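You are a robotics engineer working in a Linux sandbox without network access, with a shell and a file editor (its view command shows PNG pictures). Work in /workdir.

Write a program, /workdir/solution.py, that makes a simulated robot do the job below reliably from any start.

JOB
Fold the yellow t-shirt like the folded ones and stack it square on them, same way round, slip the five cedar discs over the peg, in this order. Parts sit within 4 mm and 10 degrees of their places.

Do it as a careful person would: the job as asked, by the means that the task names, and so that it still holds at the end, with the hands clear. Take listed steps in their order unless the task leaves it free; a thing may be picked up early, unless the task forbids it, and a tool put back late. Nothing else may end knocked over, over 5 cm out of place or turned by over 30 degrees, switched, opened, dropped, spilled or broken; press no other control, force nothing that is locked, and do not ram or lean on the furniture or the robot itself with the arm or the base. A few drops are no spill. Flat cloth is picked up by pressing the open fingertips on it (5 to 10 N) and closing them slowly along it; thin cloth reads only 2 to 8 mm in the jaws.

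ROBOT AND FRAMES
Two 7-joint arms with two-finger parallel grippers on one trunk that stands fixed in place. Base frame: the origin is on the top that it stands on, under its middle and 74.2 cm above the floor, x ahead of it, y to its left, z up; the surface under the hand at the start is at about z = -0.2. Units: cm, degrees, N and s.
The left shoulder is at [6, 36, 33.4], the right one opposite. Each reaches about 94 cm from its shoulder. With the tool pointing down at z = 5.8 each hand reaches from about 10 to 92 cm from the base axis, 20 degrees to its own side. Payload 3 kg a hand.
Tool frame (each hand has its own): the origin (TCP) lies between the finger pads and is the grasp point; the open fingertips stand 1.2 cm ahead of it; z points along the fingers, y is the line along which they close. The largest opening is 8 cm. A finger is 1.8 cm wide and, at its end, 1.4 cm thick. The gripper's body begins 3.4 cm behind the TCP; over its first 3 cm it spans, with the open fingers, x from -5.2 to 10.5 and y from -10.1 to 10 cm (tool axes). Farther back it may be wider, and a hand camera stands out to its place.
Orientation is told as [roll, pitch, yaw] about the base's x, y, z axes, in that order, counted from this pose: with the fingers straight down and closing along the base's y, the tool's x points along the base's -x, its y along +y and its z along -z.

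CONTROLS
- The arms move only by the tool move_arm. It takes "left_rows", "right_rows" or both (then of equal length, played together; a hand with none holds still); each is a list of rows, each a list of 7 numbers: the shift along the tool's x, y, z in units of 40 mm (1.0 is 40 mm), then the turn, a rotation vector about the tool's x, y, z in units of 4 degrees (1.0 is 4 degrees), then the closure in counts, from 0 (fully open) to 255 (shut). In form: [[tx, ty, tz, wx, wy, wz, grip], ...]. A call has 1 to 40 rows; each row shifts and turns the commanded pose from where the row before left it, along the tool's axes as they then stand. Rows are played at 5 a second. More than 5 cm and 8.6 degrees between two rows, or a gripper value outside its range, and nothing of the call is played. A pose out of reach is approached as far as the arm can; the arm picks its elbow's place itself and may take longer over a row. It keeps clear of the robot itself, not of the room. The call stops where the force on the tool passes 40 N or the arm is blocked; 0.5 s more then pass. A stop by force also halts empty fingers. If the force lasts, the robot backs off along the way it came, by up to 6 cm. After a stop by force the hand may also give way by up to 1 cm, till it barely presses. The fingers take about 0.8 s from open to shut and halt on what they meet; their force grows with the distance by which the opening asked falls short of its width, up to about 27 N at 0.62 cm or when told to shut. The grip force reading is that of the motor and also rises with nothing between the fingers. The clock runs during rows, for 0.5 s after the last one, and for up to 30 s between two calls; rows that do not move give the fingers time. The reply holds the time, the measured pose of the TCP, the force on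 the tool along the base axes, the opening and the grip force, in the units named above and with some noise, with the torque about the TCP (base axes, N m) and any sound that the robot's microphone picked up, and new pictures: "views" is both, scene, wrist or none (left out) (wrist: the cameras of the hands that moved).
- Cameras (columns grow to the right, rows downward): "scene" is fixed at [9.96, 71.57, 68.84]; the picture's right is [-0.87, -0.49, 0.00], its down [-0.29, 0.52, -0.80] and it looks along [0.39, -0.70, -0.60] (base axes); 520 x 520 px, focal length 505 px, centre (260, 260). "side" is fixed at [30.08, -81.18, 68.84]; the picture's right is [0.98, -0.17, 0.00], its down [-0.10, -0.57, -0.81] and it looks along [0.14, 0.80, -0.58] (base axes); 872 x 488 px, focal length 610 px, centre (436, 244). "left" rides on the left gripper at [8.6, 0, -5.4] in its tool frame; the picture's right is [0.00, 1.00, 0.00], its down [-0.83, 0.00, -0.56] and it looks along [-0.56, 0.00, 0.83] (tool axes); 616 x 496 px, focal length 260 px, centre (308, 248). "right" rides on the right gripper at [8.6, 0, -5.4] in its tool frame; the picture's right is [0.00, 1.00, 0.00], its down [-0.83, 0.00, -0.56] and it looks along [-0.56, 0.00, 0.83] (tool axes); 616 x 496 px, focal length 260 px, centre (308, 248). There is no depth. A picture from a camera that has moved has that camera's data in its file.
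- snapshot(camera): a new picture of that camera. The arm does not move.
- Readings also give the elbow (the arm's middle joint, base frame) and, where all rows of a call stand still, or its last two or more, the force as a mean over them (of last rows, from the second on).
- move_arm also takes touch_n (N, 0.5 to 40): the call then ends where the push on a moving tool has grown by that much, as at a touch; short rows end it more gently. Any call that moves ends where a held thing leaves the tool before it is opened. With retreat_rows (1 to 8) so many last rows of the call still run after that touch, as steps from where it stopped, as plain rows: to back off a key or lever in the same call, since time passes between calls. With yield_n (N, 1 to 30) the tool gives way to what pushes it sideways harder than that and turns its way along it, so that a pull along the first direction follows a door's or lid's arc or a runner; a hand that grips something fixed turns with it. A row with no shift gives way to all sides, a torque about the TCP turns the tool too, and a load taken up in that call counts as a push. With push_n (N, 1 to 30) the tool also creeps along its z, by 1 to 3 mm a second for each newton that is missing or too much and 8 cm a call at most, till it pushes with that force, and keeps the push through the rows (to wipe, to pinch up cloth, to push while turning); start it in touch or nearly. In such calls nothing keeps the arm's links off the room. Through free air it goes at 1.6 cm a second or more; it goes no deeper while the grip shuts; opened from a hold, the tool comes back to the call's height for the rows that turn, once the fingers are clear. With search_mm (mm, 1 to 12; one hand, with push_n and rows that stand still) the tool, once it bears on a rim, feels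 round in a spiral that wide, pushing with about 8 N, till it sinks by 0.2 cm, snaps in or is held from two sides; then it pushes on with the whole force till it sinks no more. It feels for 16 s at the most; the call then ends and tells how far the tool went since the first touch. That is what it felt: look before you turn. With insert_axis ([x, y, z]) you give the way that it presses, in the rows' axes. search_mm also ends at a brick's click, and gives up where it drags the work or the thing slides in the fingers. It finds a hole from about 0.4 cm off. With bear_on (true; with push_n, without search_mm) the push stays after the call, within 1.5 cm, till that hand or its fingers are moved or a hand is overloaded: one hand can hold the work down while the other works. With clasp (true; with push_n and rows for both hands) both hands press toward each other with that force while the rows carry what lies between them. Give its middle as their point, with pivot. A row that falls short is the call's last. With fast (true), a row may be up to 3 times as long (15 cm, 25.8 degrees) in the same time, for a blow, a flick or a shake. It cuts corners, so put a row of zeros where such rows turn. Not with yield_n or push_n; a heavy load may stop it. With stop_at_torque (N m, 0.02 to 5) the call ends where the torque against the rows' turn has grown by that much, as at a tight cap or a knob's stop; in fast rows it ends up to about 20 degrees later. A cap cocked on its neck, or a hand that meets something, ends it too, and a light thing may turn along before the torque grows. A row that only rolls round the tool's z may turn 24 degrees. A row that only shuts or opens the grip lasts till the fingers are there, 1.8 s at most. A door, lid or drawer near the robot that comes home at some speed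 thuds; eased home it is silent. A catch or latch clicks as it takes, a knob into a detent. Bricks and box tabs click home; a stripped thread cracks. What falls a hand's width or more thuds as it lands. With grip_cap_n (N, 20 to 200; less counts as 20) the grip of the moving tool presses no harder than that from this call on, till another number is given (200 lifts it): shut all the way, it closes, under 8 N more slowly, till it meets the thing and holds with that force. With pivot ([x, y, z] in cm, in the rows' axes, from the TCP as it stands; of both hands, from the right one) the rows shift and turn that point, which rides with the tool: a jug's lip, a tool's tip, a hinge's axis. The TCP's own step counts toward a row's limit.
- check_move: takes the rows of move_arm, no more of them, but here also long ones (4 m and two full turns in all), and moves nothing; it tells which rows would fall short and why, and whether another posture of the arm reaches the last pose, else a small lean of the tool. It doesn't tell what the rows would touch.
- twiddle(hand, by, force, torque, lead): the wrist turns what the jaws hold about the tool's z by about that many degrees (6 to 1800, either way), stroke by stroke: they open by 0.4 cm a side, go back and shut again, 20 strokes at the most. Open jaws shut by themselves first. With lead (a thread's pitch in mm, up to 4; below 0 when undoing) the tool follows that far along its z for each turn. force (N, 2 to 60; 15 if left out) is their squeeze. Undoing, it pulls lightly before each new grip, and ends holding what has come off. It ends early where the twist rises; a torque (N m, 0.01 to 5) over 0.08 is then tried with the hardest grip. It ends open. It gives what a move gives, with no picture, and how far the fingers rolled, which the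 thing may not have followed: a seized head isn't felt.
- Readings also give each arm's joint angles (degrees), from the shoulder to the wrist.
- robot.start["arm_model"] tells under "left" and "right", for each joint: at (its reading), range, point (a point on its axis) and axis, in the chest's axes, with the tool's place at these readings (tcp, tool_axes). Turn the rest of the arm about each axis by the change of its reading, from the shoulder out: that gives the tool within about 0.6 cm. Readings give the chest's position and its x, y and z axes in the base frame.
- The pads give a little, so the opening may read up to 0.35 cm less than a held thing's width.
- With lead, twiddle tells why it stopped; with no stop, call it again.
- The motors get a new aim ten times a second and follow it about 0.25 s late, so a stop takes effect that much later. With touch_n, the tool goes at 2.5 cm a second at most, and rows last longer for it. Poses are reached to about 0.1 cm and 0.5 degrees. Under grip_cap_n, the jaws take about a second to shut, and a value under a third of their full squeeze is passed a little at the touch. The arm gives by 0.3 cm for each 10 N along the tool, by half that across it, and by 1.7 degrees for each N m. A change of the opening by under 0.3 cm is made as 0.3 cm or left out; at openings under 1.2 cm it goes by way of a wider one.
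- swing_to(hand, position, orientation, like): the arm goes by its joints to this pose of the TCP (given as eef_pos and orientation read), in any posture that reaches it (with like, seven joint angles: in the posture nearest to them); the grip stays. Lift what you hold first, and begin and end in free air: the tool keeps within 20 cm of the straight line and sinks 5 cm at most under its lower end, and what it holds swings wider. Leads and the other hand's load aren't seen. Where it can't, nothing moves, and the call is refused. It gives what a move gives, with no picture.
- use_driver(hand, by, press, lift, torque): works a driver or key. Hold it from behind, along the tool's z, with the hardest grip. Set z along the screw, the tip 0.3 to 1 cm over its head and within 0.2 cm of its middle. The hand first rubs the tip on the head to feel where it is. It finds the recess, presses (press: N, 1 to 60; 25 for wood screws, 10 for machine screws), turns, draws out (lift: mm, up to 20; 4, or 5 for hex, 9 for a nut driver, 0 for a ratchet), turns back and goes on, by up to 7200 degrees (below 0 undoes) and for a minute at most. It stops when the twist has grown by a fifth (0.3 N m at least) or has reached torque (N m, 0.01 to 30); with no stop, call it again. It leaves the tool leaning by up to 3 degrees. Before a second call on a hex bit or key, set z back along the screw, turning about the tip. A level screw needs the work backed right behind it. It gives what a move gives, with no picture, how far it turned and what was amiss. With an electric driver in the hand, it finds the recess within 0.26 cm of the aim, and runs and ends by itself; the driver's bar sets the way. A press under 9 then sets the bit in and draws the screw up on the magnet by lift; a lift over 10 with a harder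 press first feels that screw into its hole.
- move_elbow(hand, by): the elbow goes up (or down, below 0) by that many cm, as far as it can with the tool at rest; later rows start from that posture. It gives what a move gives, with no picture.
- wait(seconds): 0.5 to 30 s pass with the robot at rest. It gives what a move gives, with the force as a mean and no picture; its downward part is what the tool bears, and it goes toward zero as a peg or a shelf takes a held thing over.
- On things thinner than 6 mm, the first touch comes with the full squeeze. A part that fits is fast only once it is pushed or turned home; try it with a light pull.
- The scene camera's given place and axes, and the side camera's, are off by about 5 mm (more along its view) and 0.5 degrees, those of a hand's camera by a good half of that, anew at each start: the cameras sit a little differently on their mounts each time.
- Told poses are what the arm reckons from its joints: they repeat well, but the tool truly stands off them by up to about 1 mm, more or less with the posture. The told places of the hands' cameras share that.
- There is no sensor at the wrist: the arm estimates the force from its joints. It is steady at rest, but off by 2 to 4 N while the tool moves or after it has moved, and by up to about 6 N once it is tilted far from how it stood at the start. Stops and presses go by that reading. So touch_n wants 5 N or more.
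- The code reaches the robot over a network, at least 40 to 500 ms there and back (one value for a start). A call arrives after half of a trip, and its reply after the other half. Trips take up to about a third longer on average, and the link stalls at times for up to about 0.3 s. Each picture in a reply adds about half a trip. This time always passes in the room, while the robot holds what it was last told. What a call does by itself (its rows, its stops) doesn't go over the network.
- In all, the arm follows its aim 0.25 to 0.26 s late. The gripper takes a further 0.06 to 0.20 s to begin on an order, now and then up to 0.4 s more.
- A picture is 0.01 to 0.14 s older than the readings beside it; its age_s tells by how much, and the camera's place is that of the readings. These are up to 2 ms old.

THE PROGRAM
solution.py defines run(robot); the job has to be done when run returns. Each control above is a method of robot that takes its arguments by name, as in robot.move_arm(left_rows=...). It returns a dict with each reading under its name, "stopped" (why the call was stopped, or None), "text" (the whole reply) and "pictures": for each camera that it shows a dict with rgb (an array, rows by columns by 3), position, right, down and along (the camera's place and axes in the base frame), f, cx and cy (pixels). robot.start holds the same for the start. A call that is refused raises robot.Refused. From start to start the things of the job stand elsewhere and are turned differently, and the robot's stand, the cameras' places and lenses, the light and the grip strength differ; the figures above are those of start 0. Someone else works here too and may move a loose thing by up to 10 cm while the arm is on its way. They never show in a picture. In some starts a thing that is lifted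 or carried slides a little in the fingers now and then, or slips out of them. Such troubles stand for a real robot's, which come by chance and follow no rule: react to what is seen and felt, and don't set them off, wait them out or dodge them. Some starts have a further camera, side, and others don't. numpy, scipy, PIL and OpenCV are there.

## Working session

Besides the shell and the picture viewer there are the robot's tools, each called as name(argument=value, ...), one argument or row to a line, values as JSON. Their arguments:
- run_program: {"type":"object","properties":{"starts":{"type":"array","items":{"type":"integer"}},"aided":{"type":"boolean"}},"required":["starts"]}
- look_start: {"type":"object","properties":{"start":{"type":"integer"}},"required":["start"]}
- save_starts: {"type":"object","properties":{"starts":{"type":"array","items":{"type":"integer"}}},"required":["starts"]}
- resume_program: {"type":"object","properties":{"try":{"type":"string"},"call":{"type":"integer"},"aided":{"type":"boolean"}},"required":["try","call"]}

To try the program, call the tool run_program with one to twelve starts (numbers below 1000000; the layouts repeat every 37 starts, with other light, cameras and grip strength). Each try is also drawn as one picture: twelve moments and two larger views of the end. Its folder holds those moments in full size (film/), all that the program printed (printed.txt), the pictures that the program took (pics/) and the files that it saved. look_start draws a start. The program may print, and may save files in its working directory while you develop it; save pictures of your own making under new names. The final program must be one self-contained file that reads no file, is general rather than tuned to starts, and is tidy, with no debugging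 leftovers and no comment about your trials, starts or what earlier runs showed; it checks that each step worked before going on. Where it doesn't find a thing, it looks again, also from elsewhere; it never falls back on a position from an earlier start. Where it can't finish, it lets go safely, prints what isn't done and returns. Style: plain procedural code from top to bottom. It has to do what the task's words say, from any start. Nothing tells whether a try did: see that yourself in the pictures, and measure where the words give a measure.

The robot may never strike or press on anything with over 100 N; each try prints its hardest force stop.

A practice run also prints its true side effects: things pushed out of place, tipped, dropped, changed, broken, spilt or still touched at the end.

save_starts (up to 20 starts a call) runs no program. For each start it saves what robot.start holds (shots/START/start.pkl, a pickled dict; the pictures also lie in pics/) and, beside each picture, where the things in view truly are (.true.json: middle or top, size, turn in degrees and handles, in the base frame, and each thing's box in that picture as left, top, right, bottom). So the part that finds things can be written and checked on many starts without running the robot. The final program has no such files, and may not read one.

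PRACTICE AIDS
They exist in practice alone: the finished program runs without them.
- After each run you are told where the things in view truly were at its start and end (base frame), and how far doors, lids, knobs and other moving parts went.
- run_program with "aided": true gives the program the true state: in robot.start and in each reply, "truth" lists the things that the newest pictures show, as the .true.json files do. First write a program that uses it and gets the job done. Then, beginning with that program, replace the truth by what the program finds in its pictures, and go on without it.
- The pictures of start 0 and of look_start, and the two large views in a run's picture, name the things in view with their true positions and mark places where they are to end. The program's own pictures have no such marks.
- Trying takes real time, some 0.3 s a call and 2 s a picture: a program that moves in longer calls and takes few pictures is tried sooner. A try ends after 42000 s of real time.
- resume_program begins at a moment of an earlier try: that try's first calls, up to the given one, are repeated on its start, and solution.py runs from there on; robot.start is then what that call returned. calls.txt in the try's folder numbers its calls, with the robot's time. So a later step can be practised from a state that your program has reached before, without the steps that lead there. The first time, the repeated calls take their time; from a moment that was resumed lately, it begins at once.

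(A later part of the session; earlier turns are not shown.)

```bash
cd /workdir && cat src/3_*.py src/4_*.py
```

```text
# ---------------------------------------------------------------- how the shirt lies

SHIRT_RIM = resample(SHIRT, 1.5)
SHIRT_DEPTH = depth_in(region(SHIRT + (40, 0)))


def in_shirt(points):
    return sample(SHIRT_DEPTH, points + (40, 0))


def past_crease(lie, points):
    """A lie is [x, y, turn, crease angle, crease offset]: the flat shirt, folded once along a line, on the table."""
    return (points - (0, 21)) @ unit(lie[3]) - lie[4]


def mirrored(lie, points):
    return points - 2 * past_crease(lie, points)[..., None] * unit(lie[3])


def on_table(lie, points):
    points = np.asarray(points, float)
    return out_of(frame_at(lie[:2], lie[2]), np.where(past_crease(lie, points)[..., None] > 0, mirrored(lie, points), points))


def misfit(lie, shirt):
    rim = into(frame_at(lie[:2], lie[2]), shirt["outline"][::2])
    inside = np.minimum(np.maximum(in_shirt(rim), in_shirt(mirrored(lie, rim))), -past_crease(lie, rim) - 0.3)
    outside = np.minimum(sample(shirt["depth"], on_table(lie, SHIRT_RIM)), 0)
    dot = 0 if shirt["dot"] is None else max(0, length(on_table(lie, DOT) - shirt["dot"]) - 1.5)
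    return np.r_[inside, outside, [dot] * 8]


def refine(lie, shirt):
    for scale in (2.0, 0.7):
        lie = optimize.least_squares(misfit, lie, args=(shirt,), loss="cauchy", f_scale=scale, x_scale=[1, 1, 3, 3, 1], max_nfev=20).x
    return np.minimum(abs(misfit(lie, shirt)), 4).mean(), lie


def fit_shirt(shirt):
    """The lie that explains the shirt's outline best, and its mean error."""
    angles = np.arange(0, 360, 5)
    rays = unit(angles)
    seen = (shirt["outline"] @ rays.T).max(0)
    turned = (np.arange(len(angles)) - np.arange(len(angles))[:, None]) % len(angles)
    guesses = []
    for angle in range(0, 360, 10):
        for offset in range(0, 28, 2):
            extent = (on_table([0, 0, 0, angle, offset], SHIRT_RIM) @ rays.T).max(0)
            gaps = seen - extent[turned]
            shifts = 2 * gaps @ rays / len(angles)
            errors = abs(gaps - shifts @ rays.T).mean(1)
            for turn in np.flatnonzero((errors < np.roll(errors, 1)) & (errors <= np.roll(errors, -1)) & (errors < 2.2)):
                lie = np.r_[shifts[turn], angles[turn], angle, offset]
                guesses.append((np.minimum(abs(misfit(lie, shirt)), 4).mean(), lie))
    starts = []
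    for error, lie in sorted(guesses, key=lambda guess: guess[0]):
        if len(starts) < 10 and all(abs(wrap(lie[2:4] - other[2:4])).max() > 25 for other in starts):
            starts.append(lie)
    return min([refine(lie, shirt) for lie in starts], key=lambda fit: fit[0], default=(np.inf, None))


def face_of(lie, shirt):
    """1 if the main part of the shirt lies face up, -1 if face down, 0 if that can't be seen."""
    part = -1 if past_crease(lie, DOT) > 0 else 1
    if abs(past_crease(lie, DOT)) < 1:
        return 0
    if shirt["dot"] is not None:
        return part
    return -part if in_shirt(mirrored(lie, DOT)) < -1 else 0


def lies_single(lie, point):
    return abs(past_crease(lie, point)) < 3 or in_shirt(mirrored(lie, point)) < -1.5


def inward_from(shirt, point):
    ring = unit(np.arange(0, 360, 10))
    return unit(heading(np.clip(sample(shirt["depth"], point + 2.5 * ring) + 0.3, 0, 0.6) @ ring))


def inside_corner(shirt, corner):
    """The spot to pinch for a corner of the outline: on the bare table, and deeper after each miss."""
    aim = corner + (1.5 + world["missed"]) * inward_from(shirt, corner)
    off = length(CELLS - aim) + 5 * np.maximum(0, 2.8 - world["free"]) + 20 * (shirt["depth"] < 0.7)
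    return CELLS[np.unravel_index(np.argmin(off), off.shape)]


def tips_of(shirt):
    """Corners that stick out of the outline, sharpest first: (bluntness, where to pinch, inward direction)."""
    outline = shirt["outline"]
    blunt = sample(cv2.GaussianBlur(shirt["mask"].astype(np.float32), (0, 0), 3.0 * PX), outline)
    corners = np.flatnonzero(blunt == ndimage.minimum_filter1d(blunt, 13, mode="wrap"))
    spots = [inside_corner(shirt, outline[i]) for i in corners]
    return sorted([(blunt[i] + length(spot - outline[i]) / 50, spot, inward_from(shirt, outline[i])) for i, spot in zip(corners, spots)],
                  key=lambda tip: tip[0])


# ---------------------------------------------------------------- planning holds and lays

def span_of(spots):
    """A span is where the two hands are: [x, y, line, width, run]. The line points from the right hand to the left.

    The run is how far to the left of that line the hands start when they lay the cloth down there."""
    across = spots[..., 0, :] - spots[..., 1, :]
    x, y = np.moveaxis(spots.mean(-2), -1, 0)
    return np.stack([x, y, 90 + wrap(heading(across) - 90), length(across), 0 * x], -1)


def lay_frame(lay):
    """The frame of a laid cloth: toward the left hand, and toward the trailing end."""
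    return np.stack([lay[..., :2], unit(lay[..., 2]), unit(lay[..., 2] + 90 * np.sign(lay[..., 4]))], -2)


def move_of(start, lay, *profile, slack=0.0, twist=0.0, tuck=False):
    """A move pinches at one span and lays at another. Its profile has rows of (phase, share of the run, height).

    The phase is 0 at the pinch, 1 at the top of the lay and 2 at its end; the last row is for the opened hands.
    Up to the top, the hands keep some slack. twist is the share of a style's twist that the hands may take.
    With tuck, the wrists lean farther out than at the pinch, which keeps hanging flaps from spreading."""
    rows = np.array([(0, 0, CLEAR_Z), (0, 0, PINCH_Z), *profile])
    ticks = np.arange(2 * len(rows) - 1) / 2
    return {"start": start, "lay": lay, "slack": slack, "twist": twist, "tuck": tuck,
            "profile": np.stack([np.interp(ticks, np.arange(len(rows)), column) for column in rows.T], 1)}


def hanging_move(start, lay, drop, **options):
    """Lift the shirt clear, lower its end onto the table, and draw it out smooth."""
    return move_of(start, lay, *np.linspace((0, 0, 14), (1, 1, drop + 4), 3), (1.2, 0.92, 0.75 * drop),
                   (2, 0.12, LAY_Z + 3), (2, 0, LAY_Z), (2, -0.06, LAY_Z + 7), **options)


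def strip_width():
    return world["pile"]["size"][1] - SPREAD


def side_move(spots, inward):
    """Lift a crease back over the strip, which stays down, and lay it again so that its flap goes under."""
    start, strip = span_of(spots), strip_width() - ROLL
    lay = span_of(spots + (CREASE_PINCH / 2 - 0.5) * inward[..., None, :]) + (0, 0, 0, STRETCH - 0.5, 0)
    lay[..., 4] = (strip - 2.2) * np.sign(np.sum(unit(lay[..., 2] + 90) * inward, -1))
    return move_of(start, lay, (0.3, 0.1, 6), (0.8, 0.55, strip - 3), (1, 1, strip - 0.7),
                   (2, 0.17, LAY_Z + 3), (2, 0, LAY_Z), (2, -0.15, LAY_Z + 7))


def pile_move(spots):
    """Carry the doubled strip over the peg and lay it on the pile. The opened fingers stroke the pinched loop flat."""
    start, pile, depth = span_of(spots), world["pile"]["frame"], world["pile"]["size"][0]
    lay = start * (0, 0, 0, 1, 0) + np.r_[out_of(pile, (depth / 2 - WIDE_PINCH / 2 - 1.4, 0.2)), heading(pile[2]), 0.5, depth - 1.5]
    return move_of(start, lay, *np.linspace((0, 0, depth + 6), (1, 1, depth + 12), 4), (1, 1, PILE_TOP + depth + 2),
                   (2, 0.15, PILE_TOP + LAY_Z + 3), (2, 0, PILE_TOP + LAY_Z), (2, -0.2, PILE_TOP + LAY_Z + 0.3), tuck=True)


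def hand_paths(move, style):
    """Both hands' poses along a move, with their cameras outward, and the joints to begin with."""
    phase, behind, height = move["profile"].T
    start, lay, share = move["start"][..., None, :], move["lay"][..., None, :], np.minimum(phase, 1)[:, None]
    span = (1 - share) * start + share * lay
    line, width, across = span[..., 2], span[..., 3:4] - move["slack"] * share * (phase[:, None] <= 1), unit(span[..., 2] + 90)
    width[..., 0, :] += np.clip(20 - width[..., 0, :], 0, 6)
    middle = span[..., :2] + behind[:, None] * lay[..., 4:] * unit(lay[..., 2] + 90)
    blend = np.maximum(0, 1 - abs(phase - np.arange(3)[:, None]))
    paths, joints = {}, {}
    for hand, outward, own in zip(HANDS, (line, line + 180), np.split(style, 2, -1)):
        camera = outward + move["twist"] * (own[..., 6:7] + own[..., 7:] * share[:, 0])
        aside, ahead = own[..., 1:4], own[..., 4:6] + (0, BOW)
        if move["tuck"]:
            aside, ahead = aside[..., :1] + (0, 1, 1) * (TUCK + aside / 3), own[..., 4:6]
        lean = (aside @ blend)[..., None] * unit(camera) - (ahead @ blend[1:])[..., None] * np.sign(lay[..., 4:]) * across
        paths[hand] = place(hand, middle + width / 2 * unit(outward), world["table_z"] + height, camera + 180, lean)
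        joints[hand] = upright(hand, paths[hand][..., 0, :], own[..., 0])
    return paths, joints


def faults_of(move, style):
    paths, joints = hand_paths(move, style)
    poses = np.concatenate(list(paths.values()), -2)
    fingers = [poses[..., :2] + 2.9 * unit(poses[..., 3] + turn) for turn in (90, -90)]
    footing = np.minimum(sample(world["bare"], fingers), sample(world["on_table"], fingers) + 1).min(0)
    odd = np.broadcast_to((style - STYLE[0]) / STYLE[3], footing.shape[:-1] + STYLE[0].shape)
    aloft = np.interp(poses[..., 2] - world["table_z"], (PINCH_Z, LAY_Z, PILE_TOP + LAY_Z), (-2, 0.9, 3))
    return np.concatenate([rehearse(paths, joints), cramped(np.maximum(footing, aloft)), odd], -1)


def improved(faults, x, low, high):
    """Lower the sum of the squared faults by damped Gauss-Newton steps. Gives that sum and the parameters."""
    scale = (high - low) / 10
    for _ in range(12):
        now, *nudged = faults(x + np.vstack([0 * x, 0.05 * np.diag(scale)]))
        slopes = (np.array(nudged) - now) / 0.05
        slopes[np.where(slopes @ now > 0, x <= low, x >= high)] = 0
        steps = [np.linalg.solve(slopes @ slopes.T + damping * np.eye(len(x)), slopes @ now) for damping in np.geomspace(0.05, 5000, 12)]
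        tries = np.clip(x - scale * steps, low, high)
        costs = length(faults(tries)) ** 2
        x = tries[np.argmin(costs)]
        if costs.min() > 0.96 * now @ now - 0.5:
            break
    return costs.min(), x


def best_of(faults, guesses, low, high):
    """Improve the best few guesses that differ, until one is good enough."""
    costs, best = length(faults(guesses)), (np.inf, None)
    for enough in (5, 12, 25, 50, np.inf):
        guess = guesses[np.argmin(costs)]
        costs[length((guesses - guess) / (high - low + 1)) < 0.15] = np.inf
        best = min(best, improved(faults, guess, low, high), key=lambda found: found[0])
        if best[0] < enough:
            break
    return best


def styles():
    """A spread of styles to start from."""
    picks = np.random.default_rng(0).uniform(STYLE[1], STYLE[2], (120, STYLE.shape[1]))
    return STYLE[0] + np.linspace(0, 1, len(picks))[:, None] * (picks - STYLE[0])


def with_style(move):
    cost, style = best_of(lambda style: faults_of(move, style), styles(), *STYLE[1:3])
    return dict(move, style=style, cost=cost)


def pinch_cost(spots):
    """Roughly how hard it is to pinch at pairs of points (left, right)."""
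    span = span_of(spots)[..., None, :]
    leans = np.kron(list(itertools.product((-25, 0), repeat=2)), np.eye(STYLE.shape[1] // 2)[1])
    return (length(faults_of(move_of(span, span), STYLE[0] + leans)) ** 2).min(-1)


def plan_pinch(hold, spots):
    return with_style(move_of(span_of(spots), span_of(spots), twist=hold[0] != "crease"))


def off_bare_table(points):
    room = np.minimum(sample(world["bare"], points), sample(world["on_table"], points) - 1)
    return np.maximum(0, 1.5 - room) * np.sqrt(8 / points.shape[-2])


def placements(shape, width, runs, count):
    """A spread of lays that leave a shape on the bare table."""
    x, y, line = np.random.default_rng(0).uniform((-18, -16, 15), (12, 18, 165), (4000, 3)).T
    lays = np.c_[out_of(world["work"], np.c_[x, y]), line, np.full_like(x, width), np.resize(runs, len(x))]
    lays[:, :2] = out_of(lay_frame(lays), -(shape.min(0) + shape.max(0)) / 2)
    costs = length(off_bare_table(out_of(lay_frame(lays), shape))) ** 2
    return lays[costs < costs.min() + 30][:count]


def held_points(hold):
    """A hold is (step, side, order). These are the points of the flat shirt that the left and the right hand hold."""
    step, side, order = hold
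    u = strip_width() / 2 - ROLL
    points = {"crease": [(u, np.interp(u, *HALF_SHIRT[[6, 5]].T) - 1.3), (u, 1.3)], "edge": [SEAM, HEM],
              "diagonal": [SLEEVE * (-1, 1), HEM], "sleeves": [SLEEVE * (-1, 1), SLEEVE]}[step]
    return np.array(points)[::order] * (side, 1)


def cross_ends():
    """Where the left and the right hand lift the strip, from its middle."""
    return np.array([(side * (strip_width() / 2 - 3.5), -0.4) for side in (1, -1)])


def holds_after(hold):
    """The holds that the shirt offers when it has been laid down from this one."""
    step, side, order = hold
    if step == "crease":
        return [None]
    offered = {"edge": [("crease", -side), ("crease", side), ("edge", -side), ("diagonal", side)],
               "diagonal": [("edge", side), ("sleeves", 1)], "sleeves": [("diagonal", side), ("diagonal", -side)]}[step]
    return [(*kind, way) for kind in offered for way in (order, -order)]


def hanging(held, points):
    """Where points of the shirt hang below two held ones: along their line, and down from it."""
    along, down = np.moveaxis(into(frame_at(held.mean(0), heading(held[0] - held[1])), points), -1, 0)
    return np.stack([along, abs(down) - 1], -1)


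def later_moves(hold, following, frames):
    """What comes after laying the shirt down in these frames: the next pinch, or the last two folds."""
    def landed(points):
        return out_of(frames, hanging(held_points(hold), points))

    if following:
        return [move_of(*[span_of(landed(held_points(following)))] * 2, twist=0.3 * (following[0] != "crease"))]
    return [side_move(landed(held_points(hold) * (-1, 1)), -frames[..., 2, :]),
            pile_move(landed(cross_ends() + (0, SHIRT_LENGTH / 2)) - (0, 2))]


def plan_lay(hold, following, begun=None):
    """The move that lays the shirt down from a hold so that the following one can be taken, face up if that is a crease.

    begun is the planned pinch. Without it, only the way down from the top is judged."""
    held = held_points(hold)
    shape, flat = hanging(held, SHIRT_RIM[::2]), length(held[0] - held[1])
    pinched = flat + 2 * (hold[0] == "crease") if begun is None else begun["start"][3]
    drop, width = shape[:, 1].max() + 1, max(flat, pinched) + STRETCH
    slack = min(width - pinched + 1, np.inf if hold[0] == "sleeves" else 7)
    ways = [1, -1] if following and following[0] != "crease" else [np.sign(unit(heading(held[0] - held[1]) + 90) @ (DOT - held[0]))]

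    def move_to(lay):
        move = hanging_move(lay if begun is None else begun["start"], lay, drop, slack=slack, twist=hold[0] != "crease")
        return dict(move, profile=move["profile"][move["profile"][:, 0] >= (begun is None)])

    def faults(x):
        frames, run = lay_frame(x[:, :5]), abs(x[:, 4:5])
        moves = [move_to(x[:, :5])] + later_moves(hold, following, frames)
        tail = out_of(frames, np.outer([-0.5, -0.25, 0, 0.25, 0.5], (min(width, 36), 0))) + run[..., None] * frames[:, 2:]
        return np.hstack([off_bare_table(out_of(frames, shape)), np.maximum(0, 2 - sample(world["bare"], tail)), (run - drop - 4) / 2.5]
                         + [faults_of(move, style) for move, style in zip(moves, np.split(x[:, 5:], len(moves), 1))])

    plans, own, (usual, low, high, _) = [], slice(5, 5 + STYLE.shape[1]), np.tile(STYLE, 2 if following else 3)
    for way in sorted(ways):
        lays = placements(shape, width, way * (drop + np.array([4, -2])), 240)
        runs = sorted(way * np.array([0.75 * drop + 2, drop + 6]))
        guesses = np.c_[lays, np.tile(usual, (len(lays), 1))]
        if begun is not None:
            guesses[:, own] = begun["style"]
        plans.append(best_of(faults, guesses, np.r_[-20, -90, 0, width, runs[0], low], np.r_[100, 40, 180, width, runs[1], high]))
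        if plans[0][0] < 15:
            break
    cost, x = min(plans, key=lambda plan: plan[0])
    return dict(move_to(x[:5]), style=x[own], cost=cost)


def cost_from(hold, limit):
    """The cost of the cheapest chain of moves from a hold to the pile, or limit if none is cheaper."""
    if hold is None:
        return 0
    best = limit
    for following in holds_after(hold) if limit > MOVE_COST * (STEPS.index(hold[0]) + 1) else []:
        left = best - MOVE_COST - 8
        rest = cost_from(following, left)
        if rest < left:
            if (hold, following) not in world["lay_costs"]:
                world["lay_costs"][hold, following] = plan_lay(hold, following)["cost"]
            best = min(best, MOVE_COST + rest + world["lay_costs"][hold, following])
    return best


def best_move(offers):
    """The first move of the cheapest chain to the pile. An offer is a cost, a hold and where to pinch for it."""
    best, limit = None, TOO_COSTLY
    offers = [(cost, hold, plan_pinch(hold, spots)) for cost, hold, spots in offers]
    for cost, hold, begun in sorted(offers, key=lambda offer: offer[0] + MOVE_COST * STEPS.index(offer[1][0]) + offer[2]["cost"]):
        for following in holds_after(hold):
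            left = limit - cost - begun["cost"] - 5
            rest = cost_from(following, left)
            if rest < left:
                move = plan_lay(hold, following, begun)
                if cost + move["cost"] + rest < limit:
                    best, limit = dict(move, hold=hold), cost + move["cost"] + rest
    return best


def pinch_spot(shirt, lie, point):
    """Where to pinch a corner of the shirt, with room for the fingers, and how far that is from where it should be."""
    ring = unit(np.arange(0, 360, 10))
    expected, within = on_table(lie, [point, point + unit(heading((in_shirt(point + 2.5 * ring) > 0) @ ring))])
    found = shirt["outline"][np.argmin(length(shirt["outline"] - (expected + 4 * (expected - within))))]
    spot = inside_corner(shirt, found)
    return np.r_[spot, max(length(found - expected), length(spot - found) - 1.5 - world["missed"])]


def crease_spots(shirt, lie, ends):
    """Where to pinch the two ends of a crease, and how far that is from where they should be."""
    steps, spots = np.arange(-4, 8, 0.2), []
    for end in ends:
        line = on_table(lie, end + steps[:, None] * unit(heading(ends.mean(0) - end)))
        first = np.argmax((sample(shirt["depth"], line) > 1.2 + world["missed"] / 2) & (sample(world["free"], line) > 2.4))
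        spots.append(np.r_[line[first], abs(steps[first])])
    return np.array(spots)


def holds_on(shirt, lie):
    """The holds that the shirt offers in this lie."""
    face, offers = face_of(lie, shirt), []
    for step, side, order in itertools.product(STEPS, (1, -1), (1, -1)):
        held = held_points((step, side, order))
        if step == "crease" and (face != 1 or past_crease(lie, held).max() > -3) or step == "sleeves" and side < 0:
            continue
        spots = crease_spots(shirt, lie, held) if step == "crease" else np.array([pinch_spot(shirt, lie, point) for point in held])
        misses = spots[:, 2] / np.where(abs(held[:, 0]) == SLEEVE[0], 2.2, 1)
        if misses.max() < 3.9 and all(lies_single(lie, point) for point in held):
            cost = 4 * sum(np.maximum(0, misses - 1) ** 2)
            offers += [(cost + 20 * (up > face), (step, side * up, order), spots[:, :2]) for up in ([face] if face else [1, -1])]
    return offers


def holds_by_tips(shirt):
    """Where the shirt's lie isn't known, two far-apart corners are taken to be the ends of its sleeves."""
    pairs = [(60 * (blunt_a + blunt_b) + 50 - length(a - b), np.array([a, b]))
             for (blunt_a, a, _), (blunt_b, b, _) in itertools.permutations(tips_of(shirt)[:6], 2) if length(a - b) > 33]
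    return [(cost, ("sleeves", 1, 1), spots) for cost, spots in sorted(pairs, key=lambda found: found[0])[:6]]


def plan_trail(hand):
    """Stops along which one hand trails the hanging shirt out, so that both its ends can be pinched."""
    shape = np.array([[-24, 0], [-10, 5], [-10, -5], [5, 9], [5, -9], [22, 6], [22, -6]]) * np.sign(MID_YAW[hand])
    lays = placements(shape, 0, [48, 48, 40, 30, 15], 500)
    frames, run, yaw = lay_frame(lays), lays[:, 4:], lays[:, 2] + 180 * (hand == "left")
    lifted = raised(pose(hand), max(0, world["table_z"] + 30 - pose(hand)[2]))
    high, low = (place(hand, frames[:, 0] + along * unit(yaw), world["table_z"] + height, yaw, -10 * unit(yaw))
                 for along, height in ((run - 22, 53), (-22, LAY_Z)))
    paths = np.hstack([np.linspace(lifted, high, 6, axis=1), np.linspace(high, low, 5, axis=1)])
    faults = rehearse({hand: paths}, {hand: np.array(reading(hand, "joint angles"))})
    costs = length(np.hstack([faults, off_bare_table(out_of(frames, shape)), np.sqrt(2 * (48 - run))])) ** 2
    costs += sum(pinch_cost(out_of(frames, [(22, aside), (-22, aside)])) for aside in (-5, 5)) / 2
    return [{hand: q} for q in paths[np.argmin(costs), [0, 5, -1]]]
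```

```bash
cd /workdir && sed -n 290,375p src/1_base.py
```

```text
        rooms.append(gap_between(*arms) - 1.5)
    return cramped(np.concatenate(np.broadcast_arrays(*rooms), -1))


# ---------------------------------------------------------------- moving

def counts(gap):
    return float(np.clip(255 * (1 - gap / 8), 0, 255))


def play(rows, **options):
    world["reply"] = world["robot"].move_arm(**{hand + "_rows": r for hand, r in rows.items()}, **options)
    return not world["reply"]["stopped"]


def rows_through(hand, path):
    position, axes, rows = np.array(reading(hand, "eef_pos")), measured_axes(hand), []
    for q, turned in zip(path, tool_axes(path)):
        step = np.r_[axes.T @ (q[:3] - position), Rotation.from_matrix(axes.T @ turned).as_rotvec(degrees=True)]
        rows.append([*map(float, step / 4), counts(world["gap"][hand])])
        position, axes = q[:3], turned
    return rows


def follow(paths, **options):
    """Play a row for each pose of the hands' paths. True if the hands arrived."""
    for first in range(0, max(map(len, paths.values())), 40):
        parts = {hand: path[first:first + 40] for hand, path in paths.items()}
        rows = {hand: rows_through(hand, part) for hand, part in parts.items()}
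        stride = max(max(length(row[:3]) / 1.22, length(row[3:6]) / 2.1) for r in rows.values() for row in r)
        if stride > 3 or not play(rows, **options, **({"fast": True} if stride > 1 else {})):
            return False
        if not all(is_at(hand, part[-1]) for hand, part in parts.items()):
            return False
    return True


def go(*stops, speed=22.0, turn=38.0, gap=None, **options):
    """Move through stops, each a dict of a pose for every moving hand. True if the hands arrived.

    Where an arm falls short on the way, it cuts that corner."""
    ways = {hand: np.array([pose(hand)] + [stop[hand] for stop in stops]) for hand in stops[0]}
    if gap is not None:
        world["gap"].update(dict.fromkeys(ways, gap))
    steps = np.diff(list(ways.values()), axis=1)
    seconds = np.maximum(length(steps[..., :3]) / speed, length(steps[..., 3:]) / turn).max(0)
    due = np.r_[0, np.cumsum(5 * seconds + 1e-6)]
    ticks = np.linspace(0, due[-1], int(np.ceil(due[-1])) + 1)[1:]
    paths = {hand: np.stack([np.interp(ticks, due, c) for c in way.T], 1) for hand, way in ways.items()}
    for _ in range(3):
        if follow(paths, **options):
            return True
        off = sum(length((path - pose(hand)) / (1, 1, 1, 2, 2, 2)) for hand, path in paths.items())
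        if world["reply"]["stopped"] or np.argmin(off) + 2 >= len(off):
            break
        paths = {hand: path[np.argmin(off) + 2:] for hand, path in paths.items()}
    return False


def swing_straight(hand, q, joints):
    robot = world["robot"]
    try:
        world["reply"] = robot.swing_to(
            hand=hand, position=q[:3].tolist(), like=joints.tolist(),
            orientation=Rotation.from_matrix(tool_axes(q) @ DOWN).as_euler("xyz", degrees=True).tolist())
    except robot.Refused:
        return False
    return is_at(hand, q)


def swing(hand, q, swung=0.0):
    """Lift a hand and bring it to a pose by the arm's joints, with the elbow upright or swung aside. True if it arrived.

    Where the direct way is barred, it swings to where it has more room and goes straight on from there."""
    if not is_at(hand, clear_of_work(hand)):
        go({hand: clear_of_work(hand)})
    roomy = np.array([44, 0.7 * SHOULDER[hand][1], 30])
    way = np.linspace(q, np.r_[roomy, q[3:]], 9)
    joints = postures(hand, upright(hand, q, swung), way)
    if swing_straight(hand, q, joints[0]):
        return True
    go({hand: np.r_[0.75 * pose(hand)[:3] + 0.25 * roomy, pose(hand)[3:]]})
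    return any(swing_straight(hand, way[i], joints[i]) for i in (0, 2, 4, 8)) and go({hand: q}, speed=15)


def bring(stop, swung=(0, 0)):
```

```bash
cd /workdir && cat src/5_*.py src/6_*.py src/7_*.py
```

```text
# ---------------------------------------------------------------- handling the shirt

def has_cloth(hand):
    return world["gap"][hand] == 0 and reading(hand, "finger_gap") > 0.08


def pinch(stop, width):
    """Press the open fingertips on the cloth and close them slowly. True if every hand has the layers that it should.

    After too thin a pinch, the fingers spread the cloth out again and try a wider one."""
    for opening in np.minimum(width + np.array([0, 1.3]), 7.9):
        if not go({hand: raised(q, 3) for hand, q in stop.items()}, speed=18, gap=opening):
            return False
        go({hand: raised(q, length(q[4:]) / 80 - 0.35) for hand, q in stop.items()}, speed=2.4, touch_n=9)
        closing = list(np.linspace(opening, 0, int(opening / 0.75) + 1))
        grip(stop, [opening] * 2 + closing + [0], push_n=6.5)
        if min(reading(hand, "finger_force") for hand in stop) < 15:
            grip(stop, [0] * 3)
        if min(reading(hand, "finger_gap") for hand in stop) > LEAST_GAP[width]:
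            world["missed"] = 0
            return True
        grip(stop, closing[::-1])
    world["missed"] = world["missed"] % 3 + 1
    return False


def stops_of(move):
    """The stops of a move: from over its pinch, by way of the pinch, which is the third, to its end."""
    return [dict(zip(HANDS, poses)) for poses in zip(*hand_paths(move, move["style"])[0].values())]


def take_hold(move, width):
    """Bring the arms over a move's pinch in the rehearsed postures, and pinch. True if both hands have cloth."""
    above, _, stop = stops_of(move)[:3]
    return bring(above, move["style"].reshape(2, -1)[:, 0]) and pinch(stop, width)


def carry(*stops, **options):
    return go(*stops, **options) and all(map(has_cloth, stops[0]))


def trail_out(hand):
    """Let the shirt hang from one hand, then trail it out along the table."""
    other = HANDS[hand == "left"]
    look_from({other: rest_pose(other)})
    stops = plan_trail(hand)
    if carry(*stops[:2], speed=30, turn=60) or has_cloth(hand):
        go(stops[2])
    let_go([hand], 3)


def give_up_hold():
    """After a hold went wrong, get the shirt back onto the table and the hands off it."""
    holding = [hand for hand in HANDS if has_cloth(hand)]
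    high = holding and pose(holding[-1])[2] > world["table_z"] + 6
    keep = holding[-1:] if high else []
    others = [hand for hand in HANDS if hand not in keep and world["gap"][hand] < 8]
    if others:
        let_go(others, 4)
    if keep:
        trail_out(keep[0])
    return False


def lay_down(stops, speed):
    """Carry the cloth through these stops, and let go of it for the last one."""
    if not (all(map(has_cloth, HANDS)) and carry(*stops[:-2], speed=speed)):
        return give_up_hold()
    grip(HANDS, [2.8])
    go(stops[-1], speed=10)
    return True


def lift_and_lay(move):
    """Pinch two points, let the shirt hang taut between them, and lay it down as planned."""
    lay, top = move["lay"], np.argmax(move["profile"][:, 0] > 1)
    width = CREASE_PINCH if move["hold"][0] == "crease" else CORNER_PINCH
    if not (take_hold(move, width) and carry(*stops_of(move)[3:top], speed=28, turn=55)):
        return give_up_hold()
    spread = np.r_[(move["slack"] + 0.6) / 2 * unit(lay[2]), 0, 0, 0, 0]
    go({"left": pose("left") + spread, "right": pose("right") - spread}, speed=1.6, touch_n=5)
    lay[3] = length(pose("left")[:2] - pose("right")[:2]) - 0.6
    return lay_down(stops_of(move)[top:], 22)


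def lift_by_a_tip(tips, height=0.0):
    """Pinch the best of these corners, which lie at this height, and trail the shirt out by it."""
    turn, lean = (g.ravel() for g in np.meshgrid((0, 180, 30, -30, 60, -60), (0, 15, -15)))
    choices = []
    for (blunt, point, inward), hand in itertools.product(tips, HANDS):
        yaw = heading(inward) + turn
        poses = place(hand, point, world["table_z"] + height + PINCH_Z, yaw, -lean[:, None] * unit(yaw))
        paths = np.linspace(raised(poses, CLEAR_Z), poses, 3, axis=1)
        costs = length(rehearse({hand: paths}, {hand: upright(hand, paths[:, 0])})) ** 2 + abs(turn) % 170 / 12 + abs(lean) / 10
        choices.append((costs.min() + 100 * blunt + 20 * (hand == "left"), hand, poses[np.argmin(costs)]))
    if not choices:
        return False
    hand, q = min(choices, key=lambda choice: choice[0])[1:]
    if hand == "left":
        look_from({"right": rest_pose("right")})
    if not (swing(hand, raised(q, CLEAR_Z)) and pinch({hand: q}, CORNER_PINCH)):
        return give_up_hold()
    trail_out(hand)
    return True


def fold_first_side():
    """Open the shirt out, hold by hold, until it lies face up with one side folded under. Gives its lie."""
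    done = []
    while world["moves_left"] > 0:
        world["moves_left"] -= 1
        shirt = look_at_shirt()
        if shirt is None:
            return None
        on_pile = CELLS[np.minimum(shirt["depth"], depth_in(world["pile"]["mask"])) > 2.8]
        if len(on_pile):
            lift_by_a_tip([(0, min(on_pile, key=sum), world["pile"]["frame"][2])], PILE_TOP + 0.4)
            continue
        error, lie = fit_shirt(shirt)
        offers = holds_on(shirt, lie) if error < 0.75 else []
        move = best_move([(cost + MOVE_COST * done[-4:-1].count(hold[0]), hold, spots) for cost, hold, spots in offers])
        if move is None and done[-2:] != ["sleeves", "sleeves"]:
            move = best_move(holds_by_tips(shirt))
        done.append(move["hold"][0] if move else "trail")
        if move is None:
            lift_by_a_tip(tips_of(shirt))
        elif lift_and_lay(move) and done[-1] == "crease":
            held = held_points(move["hold"])
            turn = move["lay"][2] - heading(held[0] - held[1])
            origin = out_of(frame_at(out_of(lay_frame(move["lay"]), (0, -1)), turn), -held.mean(0))
            return np.r_[origin, turn, 90 - 90 * move["hold"][1], abs(held[0, 0])]
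    return None


def fold_second_side(lie):
    """Check the first fold, then lift the other side at its crease and lay it so that its flap goes under."""
    shirt = look_at_shirt()
    if shirt is None:
        return None
    side = -np.sign(unit(lie[3])[0])
    error, lie = refine(lie, shirt)
    ends = held_points(("crease", side, 1))
    narrow = past_crease(lie, ends * (-1, 1)) + ROLL
    if error > 0.9 or abs(narrow).max() > 2.5:
        return None
    spots = crease_spots(shirt, lie, ends + np.outer(narrow, (0.7 * side, 0)))[:, :2]
    move = min([with_style(side_move(spots[::order], -side * unit(lie[2]))) for order in (1, -1)], key=lambda plan: plan["cost"])
    if not take_hold(move, CREASE_PINCH):
        give_up_hold()
        return None
    return lie[2] if lay_down(stops_of(move)[3:], 16) else None


def sides_of(outline, stations):
    """The least and the greatest x of an outline at these values of y."""
    near = [outline[np.argsort(abs(outline[:, 1] - y))[:8], 0] for y in stations]
    return np.min(near, 1), np.max(near, 1)


def strip_frame(shirt, turn):
    """The middle of the strip and the way to its collar, or None if it isn't straight, even and face up."""
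    box, size = box_of(shirt["outline"], turn)
    stations = np.linspace(-0.4, 0.35, 9) * size[1]
    low, high = sides_of(into(box, shirt["outline"]), stations)
    slope, middle = np.polyfit(stations, (low + high) / 2, 1)
    strip = frame_at(out_of(box, (middle, 0)), heading(box[1]) - np.degrees(slope))
    excess = high - low - strip_width()
    even = -2.2 < excess.min() and excess.max() < 3.2 and abs(np.median(excess)) < 1.9 and abs(size[1] - SHIRT_LENGTH - 1.5) < 4
    return strip if even and shirt["dot"] is not None and abs(into(strip, shirt["dot"])[0]) < 2.2 else None


def pat_flat(stop):
    """From where they let go of the fold, the hands pat their way toward the collar, then part."""
    along, across = world["pile"]["frame"][1:]
    steps = [(4, 0, 4)] + [(-back, 0, up) for back in (3, 7.5, 12) for up in (4, 0, -0.2, 4)] + [(-10, 6, 12)]
    go(*[{hand: stop[hand] + np.r_[x * along + side * y * across, z, 0, 0, 0] for hand, side in zip(HANDS, (1, -1))}
         for x, y, z in steps], speed=8)


def stack_on_pile(turn):
    """Check the strip, lift it across its middle, and lay it on the pile with the hem half underneath."""
    look_at_pile()
    shirt = look_at_shirt()
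    strip = shirt and strip_frame(shirt, turn)
    if strip is None:
        return False
    move = with_style(pile_move(out_of(strip, cross_ends())))
    stops = stops_of(move)
    if not (move["cost"] < TOO_COSTLY and take_hold(move, WIDE_PINCH) and carry(*stops[3:-8])):
        return give_up_hold()
    if not lay_down(stops[-8:], 14):
        return False
    pat_flat(stops[-3])
    return True


def fault_on_pile():
    """Look at the shirt on the pile. Gives by how many cm it is worst out of square, in itself and with the others."""
    shirt, pile = find_shirt(over_pile(), PILE_TOP + 1.5), world["pile"]
    if shirt is None or shirt["dot"] is None:
        return np.inf
    outline = into(pile["frame"], shirt["outline"])
    edges = np.array([-outline.min(0), outline.max(0)]) - (pile["size"] + 0.7) / 2
    sides = abs(np.array(sides_of(outline[:, ::-1], np.linspace(-7, 9, 9))))
    jut = (sides.max(1) - np.median(sides, 1)).max()
    green = (-redness(shirt["rgb"]) > pile["level"]) & (shirt["rgb"][..., 1] > np.maximum(40, shirt["rgb"][..., 2]))
    uncovered = area(green & ~shirt["mask"] & (depth_in(pile["mask"]) > -5)) / pile["size"][0]
    return max(abs(edges).max(), abs(edges.sum(0)).max(), 1.6 * jut, uncovered, abs(into(pile["frame"], shirt["dot"])[1]))


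def fold_shirt():
    """Fold the shirt and stack it, beginning again where a step went wrong. Gives by how many cm it lies out of square."""
    fault, allowed = np.inf, NEAT - 0.7
    while fault > allowed and world["moves_left"] > 12 * np.isfinite(fault):
        lie = fold_first_side()
        turn = None if lie is None else fold_second_side(lie)
        stacked = turn is not None and stack_on_pile(turn)
        fault, allowed = fault_on_pile() if stacked else np.inf, min(NEAT, allowed + 0.25 * stacked)
    return fault


# ---------------------------------------------------------------- the discs

def strain(room):
    return 1.4 * np.maximum(0, 2.5 - room) ** 2


def make_way_for(hand):
    other = HANDS[hand == "left"]
    azimuth = -100 * np.sign(MID_YAW[other])
    aside = place(other, SHOULDER[other][:2] + 34 * unit(azimuth), 36, azimuth)
    if not is_at(other, aside):
        swing(other, aside)


def locate_peg():
    """Find the peg as the right hand reckons it, from two views half a turn apart."""
    make_way_for("right")
    yaws, peg, seen = np.arange(0, 180, 15), world["peg"], []
    yaw = yaws[np.argmax(np.minimum(*[leeway("right", eye_pose("right", peg, 27, yaws + turn, 34.2)) for turn in (0, 180)]))]
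    for turn in (0, 180):
        swing("right", eye_pose("right", peg, 27, yaw + turn, 34.2))
        for _ in range(4):
            go({"right": eye_pose("right", peg, 27, yaw + turn, 34.2)}, gap=8)
            aim, peg = peg, find_peg(picture("right"), peg, 5)
            if peg is None:
                return False
            if length(peg - aim) < 0.4:
                break
        seen.append(peg)
    world["peg"] = np.mean(seen, axis=0)
    return True


def view_of(spot):
    make_way_for("right")
    return view_from_above("right", spot, 38, 0)


def loose_discs(pic, on_rim):
    for spots in [False, True] if on_rim else [False]:
        discs = [disc for disc in find_discs(pic, 2.2, spots) if length(disc - world["peg"][:2]) > 2.4
                 and length(disc - pic["position"][:2]) < 28 and sample(world["obstacles"]["pile"][0], disc) < -1]
        if discs:
            break
    return discs


def look_for_discs(everywhere):
    """Locate the peg anew if it has moved, and find the discs that lie loose round it or farther off."""
    pic = view_of(world["peg"])
    peg = find_peg(pic, world["peg"], 12)
    if peg is not None and length(peg - world["peg_from_above"]) > 0.2:
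        world["peg"] = peg
        locate_peg()
        pic = view_of(world["peg"])
        peg = find_peg(pic, world["peg"], 2)
        world["peg_from_above"] = world["peg"] if peg is None else peg
    discs = [disc + (world["peg"] - world["peg_from_above"])[:2] for disc in loose_discs(pic, everywhere)]
    around = frame_at(world["peg"][:2], heading(world["work"][1]))
    for offset in [(-5, -25), (-5, 18), (18, -24), (18, 10), (5, -50), (-16, -14)]:
        if everywhere and not discs:
            discs = loose_discs(view_of(out_of(around, offset)), True)
    return discs


def stood_off(q, by):
    """A pose shifted the way that the hand leans."""
    return q + np.r_[by * min(length(q[4:]) / 20, 1) * unit(heading(q[4:])), 0, 0, 0, 0]


def way_down(q):
    """Stops from high over a disc down to it: along the fingers, and more steeply at the end."""
    return [raised(backed(q, 13 / np.cos(np.radians(length(q[4:])))), 2.5), raised(backed(q, 1.2), 1.4), q]


def shortfall(hand, way):
    return world["robot"].check_move(**{hand + "_rows": rows_through(hand, np.array(way))})["text"]


def plan_grasp(discs, failed):
    """A hand and a pose for picking up one of the discs, with the fingers and the hand clear of all else."""
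    yaw, lean = (g.ravel() for g in np.meshgrid(np.arange(0, 360, 6), (0, 12, -12, 24, -19, -24, -28, 35, 44)))
    choices = []
    for index, disc in enumerate(discs):
        others = np.array([np.r_[other, world["table_z"] + 1.6] for other in discs if other is not disc] + [(0, 0, -50)])
        for hand in HANDS:
            poses = place(hand, disc, world["table_z"] + 1.6, yaw, lean[:, None] * unit(yaw))
            lowest = (HULL @ np.swapaxes(tool_axes(poses), -1, -2))[..., 2].min(-1) + 1.6
            crowded = np.maximum(0, DISC_RADIUS + 1 - clearance(poses, others, 5.6))
            costs = (3 * strain(leeway(hand, poses) + 0.5) + 25 * crowded ** 2 + 1000 * (lowest < 0.3)
                     + abs(lean) / 8 + 5 * (hand == "left") + 2 * index)
            for _, missed in filter(lambda grasp: grasp[0] == hand and length(grasp[1][:2] - disc) < 1.5, failed):
                costs += 15 + 60 * (length(wrap(poses[:, 3:] - missed[3:])) < 25)
            choices += [(costs[i], hand, poses[i]) for i in np.argsort(costs)[:30] if costs[i] < 250]
    for _, hand, q in sorted(choices, key=lambda choice: choice[0]):
        make_way_for(hand)
        if "no clear posture" not in shortfall(hand, way_down(stood_off(q, 1.3))[::2]):
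            return hand, q
    return None


def has_disc(hand):
    return world["gap"][hand] == 0 and reading(hand, "finger_gap") > 0.85 * DISC_HEIGHT


def come_over_disc(hand, q, top):
    """Come over a disc and look once more. Gives the pose put right (None if the disc is gone), and whether its hole shows."""
    grip([hand], [8])
    if swing(hand, way_down(q)[0]):
        pic = picture(hand)
        for on_rim in (False, True):
            for disc in find_discs(pic, top - 0.6 * on_rim, on_rim):
                if length(disc - q[:2]) < 2.4:
                    return np.r_[disc, q[2:]], not on_rim
    return None, False


def lower_to_disc(hand, q, opening):
    """Lower the fingers until they touch or are at the pose. Gives the fingertips' height over the table."""
    if go(*[{hand: stop} for stop in way_down(q)[:-1]], speed=12, gap=opening) and touch_down(hand, q):
        go({hand: raised(pose(hand), 0.1)})
    return pose(hand)[2] - TIP - world["table_z"]


def set_disc_down(hand, spot):
    """Carry the disc to the bare spot and put it down there, level as it was picked up."""
    now = pose(hand)
    turns = np.arange(-180, 180, 15)
    poses = place(hand, spot, world["table_z"] + 3.2, now[3] + turns, length(now[4:]) * unit(heading(now[4:]) + turns))
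    q = poses[np.argmin(strain(leeway(hand, poses) - 3) + abs(poses[:, 3] - now[3]) / 100)]
    go(*[{hand: stop} for stop in way_down(now)[1::-1]], speed=16)
    if has_disc(hand) and swing(hand, raised(q, 14)) and has_disc(hand):
        go({hand: q}, speed=16)
    if has_disc(hand) and touch_down(hand, raised(pose(hand), q[2] - 2.2 - pose(hand)[2])):
        go({hand: raised(pose(hand), 0.15)})
    held = has_disc(hand)
    let_go([hand], 5.6)
    return held and length(pose(hand)[:2] - spot[:2]) < 7


def fetch_disc(hand, q, spot):
    """Pick a disc up and bring it to the bare spot. Close to the robot, the fingers take it with their front edges."""
    q = come_over_disc(hand, q, 2.2)[0]
    for short in [] if q is None else np.arange(0, 1.7, 0.15):
        if "fall short" not in shortfall(hand, way_down(stood_off(q, short))):
            if lower_to_disc(hand, stood_off(q, short), 5.6) < 1.8:
                grip([hand], [4.5, 0, 0])
            if has_disc(hand):
                return set_disc_down(hand, spot)
            let_go([hand], 5.6)
            break
    return False


def grip_centred(spot):
    """Take the disc from the bare spot, centring it in the right hand by closing twice, a quarter turn apart.

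    A disc that stands on its rim is leant over instead, so that it falls flat."""
    make_way_for("right")
    q, flat = come_over_disc("right", np.r_[spot[:2], world["table_z"] + TIP + 0.2, spot[3:]], DISC_HEIGHT)
    if q is None:
        return False
    if lower_to_disc("right", q, 6.5) < 0.6:
        grip(["right"], [4.5, 4, 0, 5])
        go({"right": pose("right") - (0, 0, 0, 90, 0, 0)}, turn=80)
        grip(["right"], [4, 0, 0])
    now, width = pose("right"), reading("right", "finger_gap")
    if has_disc("right") and flat and abs(width - 2 * DISC_RADIUS) < 0.45:
        return True
    if has_disc("right") and not flat:
        lean = 33 * unit(now[3] + 90) if width < 3.4 else 42 * unit(now[3])
        go({"right": raised(now, 2.5)}, {"right": np.r_[raised(now, 1.9)[:4], lean]}, speed=8)
    let_go(["right"], width + 1.8 if has_disc("right") else 6.5)
    return False


def slip_over_peg(spot):
    """Bring the held disc over the peg, feel it on, and let it go as far down as the hand gets."""
    peg, now = world["peg"], pose("right")
    on_top = place("right", peg, now[2] + PEG_TOP, heading(peg - SHOULDER["right"]) + 45)
    if go({"right": raised(now, PEG_TOP + 3)}, {"right": raised(on_top, 3)}, {"right": raised(on_top, 1)}):
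        for feeling in ({}, {"search_mm": 4}):
            if has_disc("right") and touch_down("right", raised(on_top, -1.2)) and pose("right")[2] > on_top[2] - 0.5:
                grip(["right"], [0] * 8, push_n=7, **feeling)
        for _ in range(3):
            if has_disc("right") and -2 < pose("right")[2] - on_top[2] < -0.5:
                touch_down("right", raised(pose("right"), peg[2] - 2.7 - pose("right")[2]))
    on_peg = has_disc("right") and pose("right")[2] < on_top[2] - 1.8 and length(pose("right")[:2] - peg[:2]) < 1.5
    if has_disc("right") and not on_peg:
        set_disc_down("right", spot)
        locate_peg()
    else:
        let_go(["right"], 5.6)
    return on_peg


def thread_discs():
    """Slip the discs over the peg, one by one. True if all are on it."""
    for name, top in (("low", BOARD_TOP), ("pile", PILE_TOP + 3.5)):
        world["obstacles"][name] = (world["obstacles"][name][0], top)
    world["peg_from_above"] = world["peg"] + (0, 0, 1)
    spot, failed, count, worked = bare_spot(world["free"]), [], 0, True
    for _ in range(3 * DISCS):
        discs = [] if worked else [disc for disc in loose_discs(view_of(spot), True) if length(disc - spot[:2]) < 12]
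        discs += [disc for disc in look_for_discs(count < DISCS and not discs) if all(length(disc - seen) > 2.5 for seen in discs)]
        if not discs:
            break
        discs.sort(key=lambda disc: length(disc - spot[:2]))
        worked = length(discs[0] - spot[:2]) < 1.5
        if not worked:
            grasp = plan_grasp(discs, failed)
            worked = grasp is not None and fetch_disc(*grasp, spot)
            if grasp is not None and not worked:
                failed.append(grasp)
        worked = worked and grip_centred(spot) and slip_over_peg(spot)
        count += worked
    return count >= DISCS and not discs


# ---------------------------------------------------------------- the job

def run(robot):
    world.update(robot=robot, reply=robot.start, gap=dict.fromkeys(HANDS, 8), table_z=0.0, obstacles={}, lay_costs={},
                 moves_left=40, missed=0)
    found = survey()
    if not found:
        print("The pile, the peg or the shirt wasn't found.")
    fault = fold_shirt() if found else np.inf
    if fault > NEAT:
        print("Not done: the shirt isn't folded and stacked squarely.")
    if not (np.isfinite(fault) and thread_discs()):
        print("Not done: not all five discs are on the peg.")
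    look_from({hand: clear_of_work(hand) for hand in HANDS})
```

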